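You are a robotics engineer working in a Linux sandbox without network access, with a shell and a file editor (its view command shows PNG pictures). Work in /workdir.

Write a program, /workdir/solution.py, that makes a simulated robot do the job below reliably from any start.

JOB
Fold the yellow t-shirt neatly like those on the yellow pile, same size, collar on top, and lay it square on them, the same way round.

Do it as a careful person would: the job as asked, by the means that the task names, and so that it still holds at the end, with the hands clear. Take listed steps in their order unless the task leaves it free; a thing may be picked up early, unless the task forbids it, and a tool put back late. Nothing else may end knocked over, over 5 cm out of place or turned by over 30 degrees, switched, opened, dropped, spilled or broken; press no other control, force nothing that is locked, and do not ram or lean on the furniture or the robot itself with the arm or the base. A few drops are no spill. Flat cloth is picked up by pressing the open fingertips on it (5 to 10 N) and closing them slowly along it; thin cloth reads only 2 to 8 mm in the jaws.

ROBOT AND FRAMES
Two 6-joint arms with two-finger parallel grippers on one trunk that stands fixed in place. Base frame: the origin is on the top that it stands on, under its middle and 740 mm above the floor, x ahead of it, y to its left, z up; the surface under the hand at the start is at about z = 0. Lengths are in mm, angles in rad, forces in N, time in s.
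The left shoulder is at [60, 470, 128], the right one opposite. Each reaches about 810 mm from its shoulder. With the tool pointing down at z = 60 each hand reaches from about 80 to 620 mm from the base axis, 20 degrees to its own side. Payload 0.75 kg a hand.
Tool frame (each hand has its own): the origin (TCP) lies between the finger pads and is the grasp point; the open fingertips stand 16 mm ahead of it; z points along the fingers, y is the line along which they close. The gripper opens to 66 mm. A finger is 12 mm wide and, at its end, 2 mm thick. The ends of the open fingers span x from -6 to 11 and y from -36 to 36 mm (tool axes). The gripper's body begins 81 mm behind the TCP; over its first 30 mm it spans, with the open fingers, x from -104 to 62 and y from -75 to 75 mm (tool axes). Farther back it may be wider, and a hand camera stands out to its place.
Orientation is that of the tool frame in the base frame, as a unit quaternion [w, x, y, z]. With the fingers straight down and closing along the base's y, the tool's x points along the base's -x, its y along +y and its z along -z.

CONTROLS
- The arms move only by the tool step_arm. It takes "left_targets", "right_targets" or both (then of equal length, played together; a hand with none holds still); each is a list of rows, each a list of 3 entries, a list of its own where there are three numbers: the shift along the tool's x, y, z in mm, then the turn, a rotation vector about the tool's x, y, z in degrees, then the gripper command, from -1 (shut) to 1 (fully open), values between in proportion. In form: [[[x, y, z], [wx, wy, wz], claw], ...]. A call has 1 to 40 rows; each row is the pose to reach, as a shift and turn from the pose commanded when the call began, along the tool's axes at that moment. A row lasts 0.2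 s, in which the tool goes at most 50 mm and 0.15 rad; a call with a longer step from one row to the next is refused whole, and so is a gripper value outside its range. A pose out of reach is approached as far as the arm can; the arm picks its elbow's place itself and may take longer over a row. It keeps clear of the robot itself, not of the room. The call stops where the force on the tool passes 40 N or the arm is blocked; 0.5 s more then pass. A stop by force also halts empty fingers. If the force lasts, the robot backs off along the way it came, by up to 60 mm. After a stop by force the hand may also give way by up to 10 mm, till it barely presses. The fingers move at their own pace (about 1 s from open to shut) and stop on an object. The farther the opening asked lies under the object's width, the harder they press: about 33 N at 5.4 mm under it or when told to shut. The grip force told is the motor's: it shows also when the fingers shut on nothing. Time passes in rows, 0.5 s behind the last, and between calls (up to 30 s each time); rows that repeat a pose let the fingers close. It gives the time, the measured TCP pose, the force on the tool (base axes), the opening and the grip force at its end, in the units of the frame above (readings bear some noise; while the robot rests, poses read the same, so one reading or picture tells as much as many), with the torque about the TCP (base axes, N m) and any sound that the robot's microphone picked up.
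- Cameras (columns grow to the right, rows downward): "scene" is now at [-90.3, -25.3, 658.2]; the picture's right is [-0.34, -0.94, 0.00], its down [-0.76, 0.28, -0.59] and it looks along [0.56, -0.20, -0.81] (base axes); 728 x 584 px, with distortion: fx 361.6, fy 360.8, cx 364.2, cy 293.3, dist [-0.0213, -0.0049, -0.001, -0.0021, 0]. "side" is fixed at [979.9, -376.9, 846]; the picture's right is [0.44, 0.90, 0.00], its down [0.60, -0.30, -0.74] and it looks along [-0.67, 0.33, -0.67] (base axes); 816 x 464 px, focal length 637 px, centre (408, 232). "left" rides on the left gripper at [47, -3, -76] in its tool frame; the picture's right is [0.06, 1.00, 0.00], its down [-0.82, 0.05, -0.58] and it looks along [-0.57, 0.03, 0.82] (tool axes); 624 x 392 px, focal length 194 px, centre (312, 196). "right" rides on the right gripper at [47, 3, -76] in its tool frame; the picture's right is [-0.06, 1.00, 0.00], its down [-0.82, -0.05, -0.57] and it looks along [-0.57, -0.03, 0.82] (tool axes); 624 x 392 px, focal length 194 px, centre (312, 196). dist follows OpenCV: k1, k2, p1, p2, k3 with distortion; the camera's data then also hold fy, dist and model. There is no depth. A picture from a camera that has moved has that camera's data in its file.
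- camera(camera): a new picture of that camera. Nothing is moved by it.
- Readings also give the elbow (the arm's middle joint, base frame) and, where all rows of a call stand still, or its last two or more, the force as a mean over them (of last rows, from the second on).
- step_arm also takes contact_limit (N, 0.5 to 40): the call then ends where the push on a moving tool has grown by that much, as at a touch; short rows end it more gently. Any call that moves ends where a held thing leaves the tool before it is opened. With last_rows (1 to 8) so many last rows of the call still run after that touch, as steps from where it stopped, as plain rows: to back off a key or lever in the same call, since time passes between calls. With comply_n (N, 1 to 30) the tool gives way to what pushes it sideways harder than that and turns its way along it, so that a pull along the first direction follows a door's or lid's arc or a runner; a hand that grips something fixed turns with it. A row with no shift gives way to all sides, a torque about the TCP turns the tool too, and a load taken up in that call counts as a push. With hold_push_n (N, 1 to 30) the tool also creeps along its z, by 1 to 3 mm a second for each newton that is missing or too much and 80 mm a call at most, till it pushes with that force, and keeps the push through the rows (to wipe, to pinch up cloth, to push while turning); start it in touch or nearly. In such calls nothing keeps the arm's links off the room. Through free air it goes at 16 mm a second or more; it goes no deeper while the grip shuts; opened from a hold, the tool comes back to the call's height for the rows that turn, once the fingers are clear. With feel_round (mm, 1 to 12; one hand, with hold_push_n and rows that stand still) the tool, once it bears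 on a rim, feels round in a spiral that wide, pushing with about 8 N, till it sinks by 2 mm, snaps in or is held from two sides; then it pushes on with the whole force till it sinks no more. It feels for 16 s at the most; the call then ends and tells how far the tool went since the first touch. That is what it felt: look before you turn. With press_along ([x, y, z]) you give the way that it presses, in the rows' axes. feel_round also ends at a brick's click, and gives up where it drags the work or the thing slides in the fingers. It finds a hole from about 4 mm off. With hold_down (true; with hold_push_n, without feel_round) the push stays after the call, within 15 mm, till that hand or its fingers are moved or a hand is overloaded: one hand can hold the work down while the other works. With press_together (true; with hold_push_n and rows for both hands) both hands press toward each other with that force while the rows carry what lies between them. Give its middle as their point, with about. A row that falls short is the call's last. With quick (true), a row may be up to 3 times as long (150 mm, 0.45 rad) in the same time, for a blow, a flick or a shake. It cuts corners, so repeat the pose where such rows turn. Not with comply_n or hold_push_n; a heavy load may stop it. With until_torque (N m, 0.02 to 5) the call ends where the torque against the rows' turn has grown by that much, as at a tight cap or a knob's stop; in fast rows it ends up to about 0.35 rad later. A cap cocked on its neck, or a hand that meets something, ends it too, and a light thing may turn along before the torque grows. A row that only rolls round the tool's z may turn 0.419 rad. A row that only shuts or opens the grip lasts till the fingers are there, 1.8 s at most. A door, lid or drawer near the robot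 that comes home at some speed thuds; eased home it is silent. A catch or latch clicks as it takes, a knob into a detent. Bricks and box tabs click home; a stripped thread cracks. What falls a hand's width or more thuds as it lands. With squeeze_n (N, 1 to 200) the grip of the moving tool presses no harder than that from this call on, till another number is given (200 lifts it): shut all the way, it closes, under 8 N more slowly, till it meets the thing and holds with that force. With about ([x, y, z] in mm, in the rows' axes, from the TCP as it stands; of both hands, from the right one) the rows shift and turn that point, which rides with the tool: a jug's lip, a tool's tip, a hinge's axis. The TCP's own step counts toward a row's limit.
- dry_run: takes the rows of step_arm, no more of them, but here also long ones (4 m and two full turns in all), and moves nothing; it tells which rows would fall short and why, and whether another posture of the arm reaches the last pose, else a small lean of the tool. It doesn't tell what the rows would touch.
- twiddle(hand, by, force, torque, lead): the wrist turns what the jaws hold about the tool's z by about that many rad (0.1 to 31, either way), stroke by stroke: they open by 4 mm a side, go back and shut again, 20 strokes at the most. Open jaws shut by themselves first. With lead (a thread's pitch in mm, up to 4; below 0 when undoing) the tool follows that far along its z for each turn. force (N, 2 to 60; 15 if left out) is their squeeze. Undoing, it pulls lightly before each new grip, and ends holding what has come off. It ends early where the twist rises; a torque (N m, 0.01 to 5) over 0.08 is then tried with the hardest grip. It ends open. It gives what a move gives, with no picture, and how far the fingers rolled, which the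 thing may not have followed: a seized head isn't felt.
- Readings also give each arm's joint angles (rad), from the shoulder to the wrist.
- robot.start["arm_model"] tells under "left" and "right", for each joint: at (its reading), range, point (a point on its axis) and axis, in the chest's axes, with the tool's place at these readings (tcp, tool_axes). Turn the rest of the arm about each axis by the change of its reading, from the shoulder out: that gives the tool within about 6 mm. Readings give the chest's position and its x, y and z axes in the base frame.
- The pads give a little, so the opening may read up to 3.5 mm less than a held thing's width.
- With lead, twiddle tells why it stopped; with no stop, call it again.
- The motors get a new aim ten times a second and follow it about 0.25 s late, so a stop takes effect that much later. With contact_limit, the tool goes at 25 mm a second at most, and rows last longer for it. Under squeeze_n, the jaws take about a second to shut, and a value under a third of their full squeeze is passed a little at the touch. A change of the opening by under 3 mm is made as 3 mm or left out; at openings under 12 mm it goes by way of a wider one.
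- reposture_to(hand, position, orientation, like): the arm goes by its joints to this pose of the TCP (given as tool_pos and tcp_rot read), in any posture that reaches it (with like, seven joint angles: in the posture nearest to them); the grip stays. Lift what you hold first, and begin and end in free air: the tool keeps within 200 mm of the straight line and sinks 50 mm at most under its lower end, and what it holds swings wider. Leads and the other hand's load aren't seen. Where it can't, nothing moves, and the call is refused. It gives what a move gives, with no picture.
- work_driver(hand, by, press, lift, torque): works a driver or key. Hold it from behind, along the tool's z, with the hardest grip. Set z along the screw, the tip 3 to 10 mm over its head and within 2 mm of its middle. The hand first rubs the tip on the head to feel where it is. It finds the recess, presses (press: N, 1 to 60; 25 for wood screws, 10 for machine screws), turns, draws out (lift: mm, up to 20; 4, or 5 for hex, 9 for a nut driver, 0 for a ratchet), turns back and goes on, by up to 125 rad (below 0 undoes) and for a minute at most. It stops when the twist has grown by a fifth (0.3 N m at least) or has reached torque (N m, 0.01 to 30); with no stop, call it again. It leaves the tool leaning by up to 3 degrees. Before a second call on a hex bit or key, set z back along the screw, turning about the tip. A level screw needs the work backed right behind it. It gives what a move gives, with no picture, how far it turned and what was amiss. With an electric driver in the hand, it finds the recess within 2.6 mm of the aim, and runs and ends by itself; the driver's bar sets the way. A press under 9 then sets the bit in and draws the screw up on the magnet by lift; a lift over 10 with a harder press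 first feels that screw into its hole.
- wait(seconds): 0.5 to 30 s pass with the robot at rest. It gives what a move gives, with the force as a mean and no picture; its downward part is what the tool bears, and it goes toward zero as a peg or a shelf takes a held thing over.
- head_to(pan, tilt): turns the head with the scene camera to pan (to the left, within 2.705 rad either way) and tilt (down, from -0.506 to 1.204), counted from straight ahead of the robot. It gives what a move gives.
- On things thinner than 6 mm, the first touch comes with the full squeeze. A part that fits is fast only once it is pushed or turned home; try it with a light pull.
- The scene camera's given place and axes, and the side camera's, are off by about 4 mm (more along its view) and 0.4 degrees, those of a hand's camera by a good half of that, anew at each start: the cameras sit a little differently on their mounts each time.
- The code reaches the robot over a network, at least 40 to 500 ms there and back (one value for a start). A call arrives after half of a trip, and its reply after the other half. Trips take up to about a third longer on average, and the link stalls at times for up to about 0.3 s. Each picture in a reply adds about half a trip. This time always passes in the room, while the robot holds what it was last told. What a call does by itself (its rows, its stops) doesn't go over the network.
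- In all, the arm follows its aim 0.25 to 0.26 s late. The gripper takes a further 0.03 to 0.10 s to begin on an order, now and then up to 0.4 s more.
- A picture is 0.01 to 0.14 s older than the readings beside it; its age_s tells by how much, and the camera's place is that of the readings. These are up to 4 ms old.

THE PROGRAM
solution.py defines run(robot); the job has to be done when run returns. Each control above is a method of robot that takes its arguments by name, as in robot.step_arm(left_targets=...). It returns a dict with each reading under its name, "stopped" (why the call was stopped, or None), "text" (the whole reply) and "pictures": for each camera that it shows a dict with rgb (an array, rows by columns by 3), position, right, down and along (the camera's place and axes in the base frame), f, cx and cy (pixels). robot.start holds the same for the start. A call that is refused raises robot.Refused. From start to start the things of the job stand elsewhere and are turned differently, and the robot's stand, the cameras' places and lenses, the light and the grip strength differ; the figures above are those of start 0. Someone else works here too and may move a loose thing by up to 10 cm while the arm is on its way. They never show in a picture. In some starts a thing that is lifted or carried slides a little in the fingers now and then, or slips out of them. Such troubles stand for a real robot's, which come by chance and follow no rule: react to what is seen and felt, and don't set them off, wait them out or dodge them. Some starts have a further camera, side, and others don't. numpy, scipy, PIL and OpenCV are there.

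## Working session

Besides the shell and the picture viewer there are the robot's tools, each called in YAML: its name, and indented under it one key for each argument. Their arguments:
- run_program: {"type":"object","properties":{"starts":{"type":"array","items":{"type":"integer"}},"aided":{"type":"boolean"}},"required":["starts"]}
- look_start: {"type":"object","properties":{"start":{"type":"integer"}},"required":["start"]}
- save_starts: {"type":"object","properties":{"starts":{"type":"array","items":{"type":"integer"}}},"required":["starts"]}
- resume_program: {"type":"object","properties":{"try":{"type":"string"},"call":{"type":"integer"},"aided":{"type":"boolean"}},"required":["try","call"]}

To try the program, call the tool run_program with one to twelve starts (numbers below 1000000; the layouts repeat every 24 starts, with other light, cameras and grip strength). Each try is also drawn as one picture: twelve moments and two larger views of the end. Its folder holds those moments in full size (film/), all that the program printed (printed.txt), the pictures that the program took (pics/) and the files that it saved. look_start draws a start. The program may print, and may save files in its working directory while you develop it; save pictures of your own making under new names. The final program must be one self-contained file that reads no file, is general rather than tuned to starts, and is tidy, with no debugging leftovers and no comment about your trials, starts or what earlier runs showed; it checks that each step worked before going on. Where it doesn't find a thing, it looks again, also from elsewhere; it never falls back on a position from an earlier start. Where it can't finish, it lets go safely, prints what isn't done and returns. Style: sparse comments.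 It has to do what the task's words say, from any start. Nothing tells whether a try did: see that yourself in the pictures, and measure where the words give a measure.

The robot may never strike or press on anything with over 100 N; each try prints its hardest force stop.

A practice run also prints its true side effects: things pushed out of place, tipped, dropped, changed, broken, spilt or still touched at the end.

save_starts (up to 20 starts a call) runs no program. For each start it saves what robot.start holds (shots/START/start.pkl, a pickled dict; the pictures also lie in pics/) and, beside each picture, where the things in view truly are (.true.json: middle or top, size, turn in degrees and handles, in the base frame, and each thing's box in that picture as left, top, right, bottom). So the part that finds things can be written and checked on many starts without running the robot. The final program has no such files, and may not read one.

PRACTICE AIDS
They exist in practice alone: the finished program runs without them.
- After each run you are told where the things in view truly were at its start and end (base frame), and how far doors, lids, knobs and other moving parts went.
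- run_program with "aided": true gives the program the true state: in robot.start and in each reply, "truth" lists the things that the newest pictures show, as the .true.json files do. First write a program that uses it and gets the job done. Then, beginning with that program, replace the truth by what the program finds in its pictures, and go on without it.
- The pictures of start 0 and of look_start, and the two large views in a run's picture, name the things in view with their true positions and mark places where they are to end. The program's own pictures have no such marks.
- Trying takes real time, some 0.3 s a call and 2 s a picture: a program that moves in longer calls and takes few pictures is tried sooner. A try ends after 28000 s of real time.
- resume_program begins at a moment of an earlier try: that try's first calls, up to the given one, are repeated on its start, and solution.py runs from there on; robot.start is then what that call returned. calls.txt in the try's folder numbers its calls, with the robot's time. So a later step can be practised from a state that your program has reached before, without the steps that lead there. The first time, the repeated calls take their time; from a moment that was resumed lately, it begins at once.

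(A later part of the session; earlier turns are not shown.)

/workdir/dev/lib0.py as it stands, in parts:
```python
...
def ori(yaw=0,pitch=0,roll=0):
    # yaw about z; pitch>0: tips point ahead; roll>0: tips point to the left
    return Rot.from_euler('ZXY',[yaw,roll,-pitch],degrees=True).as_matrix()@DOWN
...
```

View /workdir/tmp/a.png

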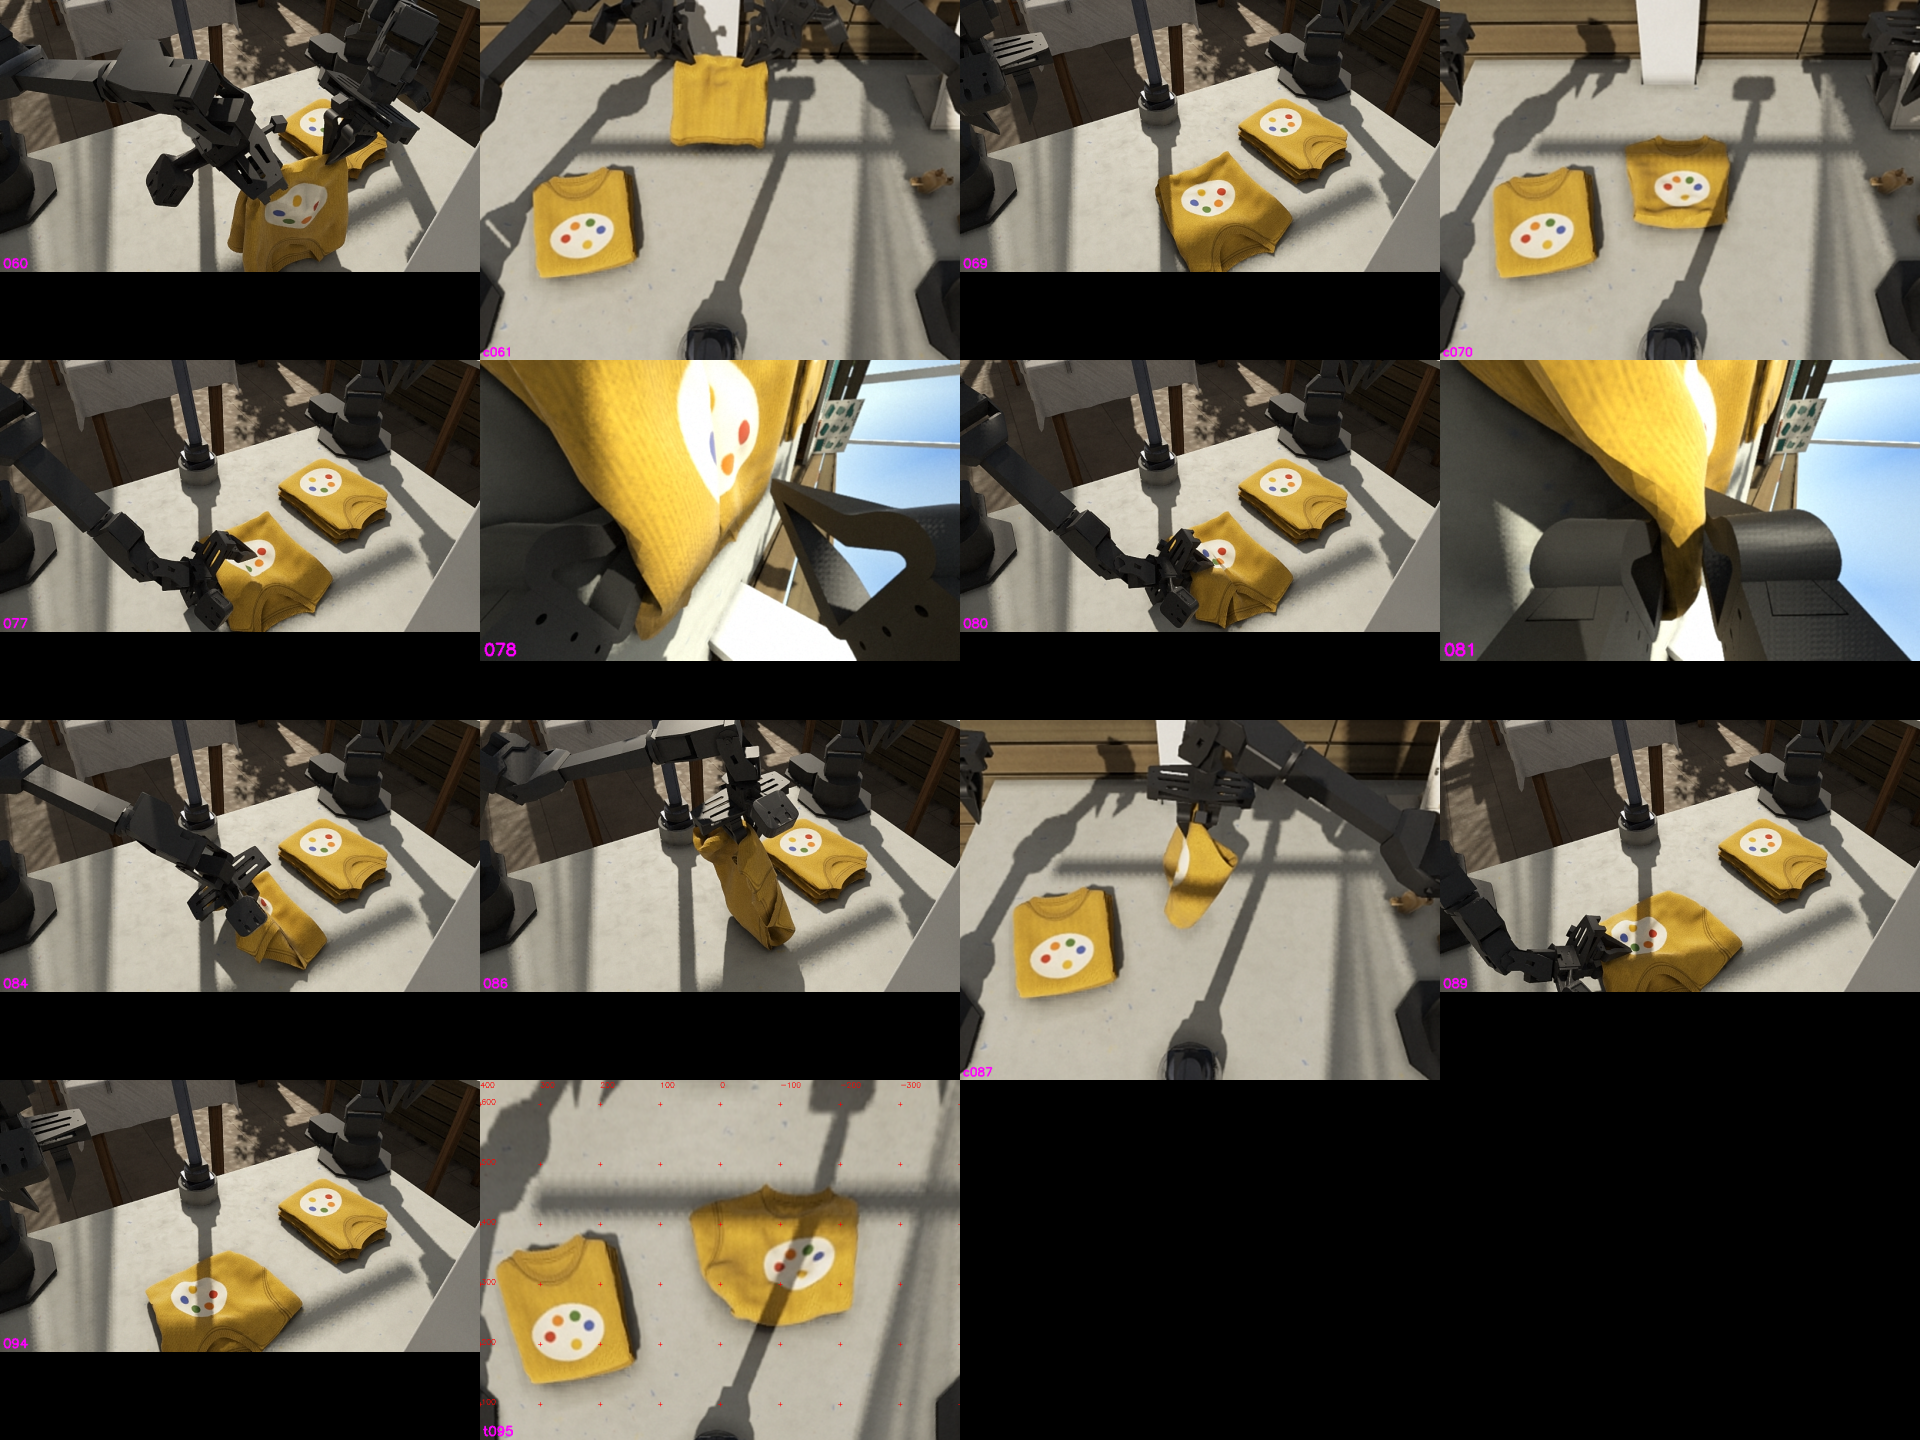

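```bash
cd /workdir
python3 - <<'EOF'
import json,glob,numpy as np
np.set_printoptions(precision=2,suppress=True,linewidth=200)
rows=[]
for f in sorted(glob.glob('/workdir/runs/00[6-9]*/q.txt')):
    last={}
    for l in open(f):
        tag,h,seq,qm,_=json.loads(l); seq=np.array(seq); qm=np.array(qm)
        prev=last.get(h,seq[0]); S=np.vstack([prev,seq]); last[h]=seq[-1]
        if tag in('press','shut','down','slide','open'): continue
        e=np.degrees((qm-seq[-1]+np.pi)%(2*np.pi)-np.pi)
        if abs(e).max()>6: continue
        d=np.degrees(S[-1]-S[max(0,len(S)-4)])
        rows.append(np.r_[e,d,np.degrees(seq[-1])])
R=np.array(rows); print(len(R))
import cv2
im=np.full((500,1200,3),255,np.uint8)
for j in range(6):
    x0,y0=200+j%3*400,125+j//3*250
    cv2.line(im,(x0-190,y0),(x0+190,y0),(0,0,0)); cv2.line(im,(x0,y0-120),(x0,y0+120),(0,0,0)); cv2.putText(im,f'q{j}',(x0-190,y0-100),0,.6,(0,0,0))
    for k in (-3,-2,-1,1,2,3): cv2.line(im,(x0-5,y0-k*30),(x0+5,y0-k*30),(0,0,0))
    for r in R: cv2.circle(im,(int(x0+np.clip(r[6+j],-18,18)*10),int(y0-r[j]*30)),2,(255,0,0),-1)
    for s in (1,-1):
        m=R[:,6+j]*s>3; print(j,s,m.sum(),np.median(R[m,j]).round(2),R[m,j].std().round(2))
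cv2.imwrite('/workdir/tmp/a.png',im)
EOF
```

```text
80
0 1 12 -0.38 0.58
0 -1 9 0.04 0.38
1 1 28 -1.58 0.68
1 -1 22 0.73 0.77
2 1 14 -0.32 0.53
2 -1 31 0.55 1.0
3 1 12 0.01 0.77
3 -1 13 0.92 0.76
4 1 35 -0.14 0.52
4 -1 27 0.66 0.34
5 1 19 -0.24 0.87
5 -1 19 0.09 0.7
```

View /workdir/tmp/a.png

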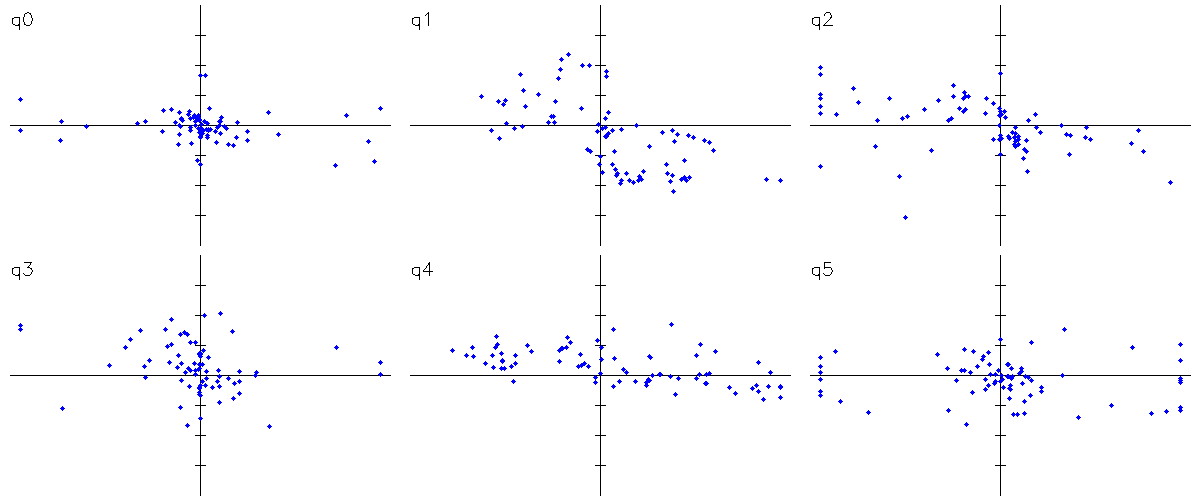

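```bash
cd /workdir && cat dev/lib0.py && ls dev runs
```

```text
import numpy as np, time
from scipy.spatial.transform import Rotation as Rot
DOWN=np.diag([-1.,1,-1]); TIP=np.array([0,0,16.]); SIDES=('left','right')
SH={'left':np.array([60,470,128.]),'right':np.array([60,-470,128.])}
T0=time.time()
def ori(yaw=0,pitch=0,roll=0):
    # yaw about z; pitch>0: tips point ahead; roll>0: tips point to the left
    return Rot.from_euler('ZXY',[yaw,roll,-pitch],degrees=True).as_matrix()@DOWN
def P(xy,z): return np.array([xy[0],xy[1],z],float)
def lean(h,p,R,limit=590):
    for k in range(60):
        w=p-R[:,2]*216-SH[h]; d=np.linalg.norm(w)
        if d<=limit: break
        ax=np.cross(R[:,2],w); R=Rot.from_rotvec(ax/np.linalg.norm(ax)*min(.02,(d-limit+.1)/200)).as_matrix()@R
    return R
def ik(h,p,R):
    w=p-R[:,2]*216-SH[h]; a=np.arctan2(w[1],w[0]); r=np.hypot(*w[:2]); d=min(np.hypot(r,w[2]),605.8)
    el=np.arccos(np.clip((d*d-305.94**2-300**2)/(2*305.94*300),-1,1))
    sh=np.arctan2(r,w[2])-np.arctan2(300*np.sin(el),305.94+300*np.cos(el))
    M=Rot.from_euler('ZY',[a,sh+el]).inv()*Rot.from_matrix(R)
    return np.r_[a,sh,el,M.as_euler('ZYZ')]
import json
Q=open('q.txt','w')
LOG=open('log.txt','w')
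def log(*a): print(*a,file=LOG,flush=True)
class Arms:
    def __init__(s,robot):
        s.robot=robot; s.r=robot.start
        if 'left_tool_pos' not in s.r: s.r=robot.wait(seconds=0.5)
        s.cmd={h:s.read(h)+(min(66,s.r[h+'_opening']) if s.r[h+'_gripper_force']<1.5 else 0,) for h in SIDES}
    def read(s,h):
        R=Rot.from_quat(s.r[h+'_tcp_rot'],scalar_first=True).as_matrix()
        return np.array(s.r[h+'_tool_pos'])+R@TIP,R
    def tip(s,h): return s.read(h)[0]
    def force(s,h): return np.array(s.r[h+'_contact_force'])
    def show(s,tag,hs):
        for h in hs:
            e=Rot.from_matrix(s.read(h)[1]@s.cmd[h][1].T).as_rotvec(degrees=True)
            log(f"{tag:7s}{h[0]} t{s.r['t']:.1f} w{time.time()-T0:.0f} cmd",s.cmd[h][0].round(0),'tip',s.tip(h).round(1),'e',e.round(1),'F',s.force(h),'op',s.r[h+'_opening'],s.r[h+'_gripper_force'],s.r['stopped'] or '')
        for t in s.r.get('truth',[]):
            if t['name']=='yellow t-shirt' and tag not in ('press','trim'): log('      T',np.array(t['own_corners']+[t['neck']]).astype(int).tolist(),t['top_z'])
    def move(s,ways,speed=150,tag='move',rows_min=1,**kw):
        cur={h:s.cmd[h] for h in ways}; seq={h:[] for h in ways}
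        for i in range(len(next(iter(ways.values())))):
            nxt={h:tuple(c if v is None else v for v,c in zip(ways[h][i],cur[h])) for h in ways}
            w={h:Rot.from_matrix(cur[h][1].T@nxt[h][1]).as_rotvec() for h in ways}
            n=max(rows_min,*[int(np.ceil(max(np.linalg.norm(nxt[h][0]-cur[h][0])/(speed*.2),np.linalg.norm(w[h])/.14))) for h in ways])
            for h in ways:
                for k in range(1,n+1):
                    a=k/n; seq[h].append((cur[h][0]*(1-a)+nxt[h][0]*a,cur[h][1]@Rot.from_rotvec(w[h]*a).as_matrix(),cur[h][2]*(1-a)+nxt[h][2]*a))
            cur=nxt
        seq={h:[(p,lean(h,p,R),g) for p,R,g in seq[h]] for h in ways}
        N=len(next(iter(seq.values())))
        for i in range(0,N,40):
            args={}
            for h in ways:
                p0,R0,_=s.cmd[h]
                args[h+'_targets']=[[(R0.T@(p-R@TIP-p0+R0@TIP)).tolist(),Rot.from_matrix(R0.T@R).as_rotvec(degrees=True).tolist(),float(np.clip(g/33-1,-1,1))] for p,R,g in seq[h][i:i+40]]
            s.r=s.robot.step_arm(**args,**kw)
            for h in ways: s.cmd[h]=seq[h][i:i+40][-1]
            s.show(tag,ways)
            for h in ways: print(json.dumps([tag,h,[ik(h,p,R).tolist() for p,R,g in seq[h][i:i+40]],ik(h,*s.read(h)).tolist(),s.r[h+'_joint angles']]),file=Q,flush=True)
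            extra=[l for l in s.r['text'].split('\n') if not l.startswith(('t:','left_','right_','chest','head','truth')) and 'allow a turn' not in l]
            if extra: log('   ',extra)
            if s.r['stopped'] or any('out of reach' in k for k in s.r):
                print('STOP',tag,extra)
                for h in ways: s.cmd[h]=s.read(h)+(s.cmd[h][2],)
                return False
        return True
    def pinch(s,goals,opening=36,push=9,top=4,rows=8):
        s.move({h:[(P(p,70),R,opening),(P(p,top+14),R,opening)] for h,(p,R) in goals.items()},200,'appr')
        s.move({h:[(s.cmd[h][0]+(P(p,top+8)-s.tip(h))*[1,1,1],None,None)] for h,(p,R) in goals.items()},100,'trim')
        base={h:s.force(h)[2] for h in goals}
        todo={h:top+8 for h in goals}
        for k in range(8):
            s.move({h:[(s.cmd[h][0]-[0,0,d],None,None)] for h,d in todo.items()},40,'press')
            todo={h:float(np.clip((push+1-(s.force(h)[2]-base[h]))/1.5,2,6)) for h in goals if s.force(h)[2]-base[h]<push-2}
            if not todo: break
        s.move({h:[(None,None,0)] for h in goals},tag='shut',rows_min=rows)
    def pics(s,*cams):
        for c in cams:
            try: r=s.robot.camera(camera=c)
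            except s.robot.Refused: pass
        return r
    def park(s):
        s.move({h:[(P(s.cmd[h][0],max(120,s.cmd[h][0][2])),None,None),(P((290,300*k),290),ori(),36)] for h,k in zip(SIDES,(1,-1))},230,'park')
def shirt(r):
    t=[t for t in r['truth'] if t['name']=='yellow t-shirt'][0]; log({k:t[k] for k in t if k not in ('name','box')})
    c=np.array(t['own_corners'])[:,:2]; return t,c
LOCAL=np.array([[0,166.5],[0,-166.5],[346,-252],[346,252],[435,0]])
def frame(t,use):
    W=np.array(t['own_corners']+[t['neck']])[:,:2]; a=LOCAL[use]; b=W[use]
    A_=a-a.mean(0); B=b-b.mean(0); th=np.arctan2((A_[:,0]*B[:,1]-A_[:,1]*B[:,0]).sum(),(A_*B).sum())
    M=np.array([[np.cos(th),-np.sin(th)],[np.sin(th),np.cos(th)]]); o=b.mean(0)-M@a.mean(0)
    log('local',((W-o)@M).round().tolist(),'top',t['top_z'])
    return o,M[:,0]
def unit(a): a=np.radians(a); return np.array([np.cos(a),np.sin(a)])
import cv2
from scipy import ndimage as ndi
def project(c,Q):
    Q=np.asarray(Q,float)-c['position']
    z=Q@c['along']; x=Q@c['right']/z; y=Q@c['down']/z
    k1,k2,p1,p2,k3=c['dist']; r=x*x+y*y; g=1+k1*r+k2*r*r+k3*r**3
    x,y=x*g+2*p1*x*y+p2*(r+2*x*x), y*g+p1*(r+2*y*y)+2*p2*x*y
    return np.stack([c['cx']+c['f']*x,c['cy']+c['fy']*y],-1)
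def blob(r,near,z):
    c=r['pictures']['scene']; X,Y=np.meshgrid(np.arange(30,700,2.),np.arange(-420,760,2.),indexing='ij')
    uv=project(c,np.stack([X,Y,X*0+z],-1)).astype(np.float32)-.5
    hsv=cv2.cvtColor(cv2.remap(c['rgb'],uv[...,0],uv[...,1],1),cv2.COLOR_RGB2HSV)
    m=ndi.binary_opening(ndi.binary_fill_holes((hsv[...,0]>15)&(hsv[...,0]<30)&(hsv[...,1]>140)),iterations=2)
    L,n=ndi.label(m); k=L[int((near[0]-30)/2),int((near[1]+420)/2)]
    pts=np.stack([X[L==k],Y[L==k]],1); best=None
    for a in np.arange(-44,45,.5):
        q=pts@np.array([unit(a),unit(a+90)]).T; lo,hi=np.percentile(q,[2,98],axis=0); s=(hi-lo)/.96
        if best is None or s.prod()<best[0]: best=(s.prod(),a,((lo+hi)/2)@np.array([unit(a),unit(a+90)]),s)
    log('blob',best); return best[1:]
dev:
all.sh
e2.py
e3.py
e4.py
e5.py
e6.py
e7.py
lg.sh
lib0.py
sh.py
vis.py

runs:
002_start3
003_start1
003_start3
004_start3
005_start3
006_start1
007_start1
008_start1
009_start1
```

```bash
cd /workdir && cat dev/e4.py && cat dev/e7.py && cat dev/sh.py dev/vis.py dev/all.sh dev/lg.sh
```

```text
def side_fold(A,o,u,k,half=88,drag=40,rows=1):
    v=np.array([-u[1],u[0]])*k; yaw=np.degrees(np.arctan2(u[1],u[0]))
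    far,near=SIDES if k>0 else SIDES[::-1]
    g={far:(o+u*375+v*half,ori(yaw,28)),near:(o+u*30+v*half,ori(yaw,0))}
    A.pinch(g,opening=36,push=9,rows=rows); A.pics(near)
    st={far:u*3,near:-u*3}
    def go(tag,pts,speed=90,g_=None,**kw):
        A.move({h:[(P(p+st[h]+v*w[2*(h==near)],w[2*(h==near)+1]),R,g_) for w in pts] for h,(p,R) in g.items()},speed,tag,**kw)
    go('lift',[(-10,45,-10,45),(-125,195,-100,135)],120)
    A.pics(near)
    go('lay',[(-120,160,-95,100),(drag-110,100,drag-110,55)])
    go('lay',[(drag-55,45,drag-55,28)])
    go('lay',[(drag,8,drag,8)])
    A.pics(near)
    go('open',[(drag,8,drag,8)],g_=20)
    A.pics(near)
    go('free',[(drag+15,80,drag+15,80)])
    A.park(); return A.pics('side','scene')
def run(robot):
    A=Arms(robot); robot.head_to(pan=0.0,tilt=1.0)
    t,c=shirt(robot.start); o,u=frame(t,[0,1,2,3,4])
    r=side_fold(A,o,u,1,drag=70,rows=1); t,c=shirt(r); o,u=frame(t,[1,2,4])
    r=side_fold(A,o,u,-1,drag=0,rows=2); t,c=shirt(r)
def mid_fold(A,m,yaw,w=48):
    u=unit(yaw); v=unit(yaw+90)
    g={'left':(m+v*w,ori(yaw+90,-25)),'right':(m-v*w,ori(yaw-90,-25))}
    A.move({h:[(P(p+v*90*k,170),R,56)] for (h,(p,R)),k in zip(g.items(),(1,-1))},200,'pre')
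    A.pinch({h:(p+v*4*k,R) for (h,(p,R)),k in zip(g.items(),(1,-1))},opening=56,push=14,rows=3,top=8)
    def go(tag,pts,speed=90,g_=None,**kw):
        A.move({h:[(P(p+u*w[0],w[1]),Rot.from_rotvec(P(-v,0)*np.radians(w[2])).as_matrix()@R,g_) for w in pts] for h,(p,R) in g.items()},speed,tag,**kw)
    go('lift',[(0,45,0),(40,130,0),(100,210,0)],130)
    A.pics('side','scene')
    go('lay',[(70,175,0),(-75,65,20),(-140,12,30)],130)
    go('open',[(-140,12,30)],g_=26)
    go('free',[(-175,40,30),(-175,100,20)])
    A.move({h:[(P(p+v*140*k-u*100,200),R,56)] for (h,(p,R)),k in zip(g.items(),(1,-1))},200,'post')
    A.park(); return A.pics('side','scene')
def run(robot):
    A=Arms(robot)
    r=mid_fold(A,np.array([355,-12.]),-2); t,c=shirt(r)
    yaw,c,s=blob(r,t['centre'],18); u=unit(yaw); v=unit(yaw+90)
    h='right'; R=ori(yaw,0,55); low=-R[:,1]*34*np.sign(R[2,1]); e=c-v*s[1]/2
    def at(d,z): return P(e+v*d,z)-low
    A.move({h:[(at(-50,90),R,66),(at(-25,20),R,66)]},200,'pre')
    A.move({h:[(A.cmd[h][0]+at(-25,8)-A.tip(h),R,66)]},100,'pre'); f0=A.force(h)[2]
    for k in range(6):
        A.move({h:[(A.cmd[h][0]-[0,0,5],R,66)]},100,'down')
        if A.force(h)[2]-f0>2: break
    A.move({h:[(A.cmd[h][0]+P(v*80,2),R,66)]},50,'slide'); A.pics('side',h)
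    A.move({h:[(A.cmd[h][0]+P(v*10,0),R,0)]},50,'shut',rows_min=6); A.pics('side',h)
    R0=ori(yaw,0,0); R1=ori(yaw,0,30)
    A.move({h:[(P(e+v*90,90),R1,0)]},90,'lift'); A.pics('side')
    A.move({h:[(P(e+v*120,200),R0,0)]},90,'lift'); A.pics('side','scene')
    A.move({h:[(P(e+v*100,140),R0,0),(P(e+v*10,60),R1,0),(P(e-v*50,22),R,0)]},110,'lay'); A.pics('side')
    A.move({h:[(P(e-v*50,26),R,40)]},90,'open',rows_min=5)
    A.move({h:[(P(e-v*120,26),R,40),(P(e-v*130,130),R,40)]},90,'free')
    A.park(); r=A.pics('side','scene'); blob(r,shirt(r)[0]['centre'],18)
# usage: sh.py run cols width names...   (name: 010_left raw; t026 top view; c013 scene crop)
import sys,glob
from vis import *
d=sorted(glob.glob(f'/workdir/runs/{sys.argv[1]}*'))[0]+'/pics/'
ims=[]
for n in sys.argv[4:]:
    if n[0]=='t': im=top(load(d+f'{int(n[1:]):03d}_scene.png'),6,xr=(40,640),yr=(-400,400))
    elif n[0]=='p': im=top(load(d+f'{int(n[1:]):03d}_scene.png'),50,xr=(50,530),yr=(80,720))
    elif n[0]=='c': im=cv2.resize(load(d+f'{int(n[1:]):03d}_scene.png')['rgb'][120:450,150:590],None,fx=2,fy=2,interpolation=cv2.INTER_CUBIC)
    else: im=load(glob.glob(d+f'{int(n):03d}_*.png')[0])['rgb']
    cv2.putText(im,n,(5,im.shape[0]-8),0,.7,(255,0,255),2); ims.append(im)
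sheet(ims,int(sys.argv[2]),'/workdir/tmp/a.png',w=int(sys.argv[3]))
import numpy as np, cv2, json, pickle
from PIL import Image
def project(c,P):
    P=np.asarray(P,float)-np.asarray(c['position'])
    z=P@np.asarray(c['along']); x=P@np.asarray(c['right'])/z; y=P@np.asarray(c['down'])/z
    if c.get('dist') is not None:
        k1,k2,p1,p2,k3=c['dist']; r=x*x+y*y; g=1+k1*r+k2*r*r+k3*r**3
        x,y=x*g+2*p1*x*y+p2*(r+2*x*x), y*g+p1*(r+2*y*y)+2*p2*x*y
        x=np.where(r>3,1e3,x)
    x=np.where(z<=0,1e3,x)
    return np.stack([c['cx']+c['f']*x,c['cy']+c.get('fy',c['f'])*y],-1)
def top(c,z=0,xr=(-150,800),yr=(-600,750),s=1.0,grid=True):
    xs=np.arange(xr[1],xr[0],-s); ys=np.arange(yr[1],yr[0],-s)
    X,Y=np.meshgrid(xs,ys,indexing='ij')
    uv=project(c,np.stack([X,Y,np.full_like(X,z)],-1)).astype(np.float32)
    im=cv2.remap(c['rgb'],uv[...,0]-.5,uv[...,1]-.5,cv2.INTER_CUBIC)
    if grid:
        for x in range(-200,900,100):
            for y in range(-700,900,100):
                p=(int((yr[1]-y)/s),int((xr[1]-x)/s)); cv2.drawMarker(im,p,(255,0,0),cv2.MARKER_CROSS,7,1)
            cv2.putText(im,str(x),(2,int((xr[1]-x)/s)),0,.4,(255,0,0),1)
        for y in range(-700,900,100): cv2.putText(im,str(y),(int((yr[1]-y)/s),12),0,.4,(255,0,0),1)
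    return im
def load(p):
    c=json.load(open(p[:-4]+'.json')); c['rgb']=np.array(Image.open(p).convert('RGB')); return c
def start(s): return pickle.load(open(f'/workdir/shots/{s}/start.pkl','rb'))
def sheet(ims,cols,path,w=None):
    if w: ims=[cv2.resize(i,(w,int(i.shape[0]*w/i.shape[1])),interpolation=cv2.INTER_AREA) for i in ims]
    H=max(i.shape[0] for i in ims); W=max(i.shape[1] for i in ims); rows=-(-len(ims)//cols)
    o=np.zeros((rows*H,cols*W,3),np.uint8)
    for k,i in enumerate(ims): o[k//cols*H:k//cols*H+i.shape[0],k%cols*W:k%cols*W+i.shape[1]]=i
    Image.fromarray(o).save(path)
cd /workdir/dev; python3 sh.py $1 ${2:-4} ${3:-480} $(ls ../runs/$1*/pics/*.png | xargs -n1 basename | grep -v ^000 | sed 's/\(.*\)_scene.png/c\1/; s/_.*png//' | xargs | sed 's/c\([0-9]*\)$/t\1/')
d=$(ls -d /workdir/runs/$1* | head -1); date; ls $d/pics/*.png | xargs -n1 basename | sed 's/.png//' | xargs; cat $d/log.txt | cut -c1-200 | grep -v "${2:-^press\|^{\|^park\|^trim}" | sed 's/ e \[[^]]*\]//; s/  */ /g'
```

View /workdir/start0/pics/000_scene.png

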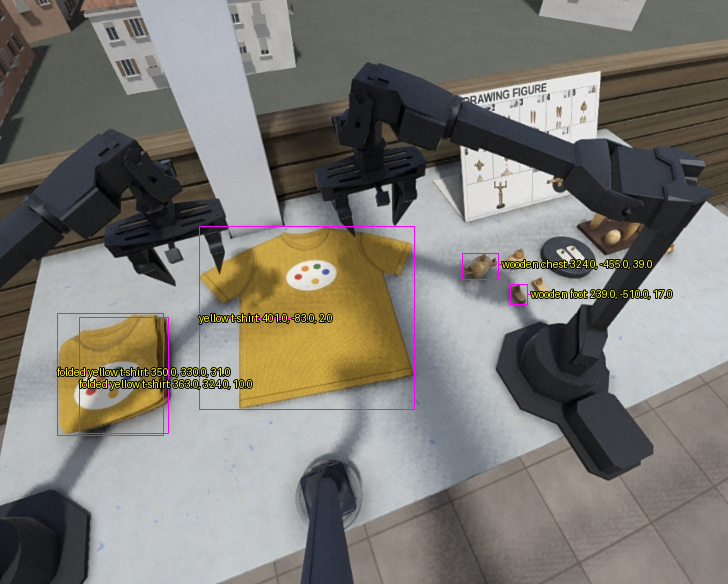

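```bash
cd /workdir && bash dev/all.sh 006 4 480 && cp tmp/a.png tmp/b.png && bash dev/all.sh 009 4 480; ls runs/006_start1 runs/006_start1/film; cat shots/1/pics/000_scene.true.json | head -150 | tr -d ' \n'
```

```text
runs/006_start1:
calls.txt
film
film.png
log.txt
pics
printed.txt
q.txt
solution.py

runs/006_start1/film:
00_0s.png
01_6s.png
02_13s.png
03_20s.png
04_25s.png
05_31s.png
06_37s.png
07_45s.png
08_50s.png
09_57s.png
10_60s.png
11_60s.png
{"time_s":0.0,"things":[{"name":"yellowt-shirt","centre":[373.0,-88.0,2.0],"corners":[[146.0,84.0,2.0],[137.0,-248.0,2.0],[481.0,-343.0,3.0],[494.0,161.0,3.0]],"top_z":8.0,"own_corners":[[146.0,84.0,2.0],[137.0,-248.0,2.0],[481.0,-343.0,3.0],[494.0,161.0,3.0]],"lies_open":1.0,"neck":[576.0,-93.0,2.0],"box":[285,264,488,430]},{"name":"foldedyellowt-shirt","centre":[249.0,242.0,31.0],"size":[189.0,229.0,21.0],"yaw":-76.0,"tilt":0,"foot_top_z":[21.0,42.0],"box":[187,330,283,440]},{"name":"foldedyellowt-shirt","centre":[263.0,243.0,10.0],"size":[189.0,229.0,21.0],"yaw":-79.0,"tilt":0,"foot_top_z":[-2.0,22.0],"box":[223,336,286,436]},{"name":"woodenchest","centre":[324.0,-455.0,39.0],"size":[88.0,33.0,78.0],"yaw":-90.0,"tilt":0,"foot_top_z":[0.0,78.0],"box":[535,322,574,345]},{"name":"woodenfoot","centre":[239.0,-510.0,17.0],"size":[21.0,42.0,34.0],"yaw":-90.0,"tilt":0,"foot_top_z":[0.0,34.0],"box":[581,361,599,383]}]}
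```

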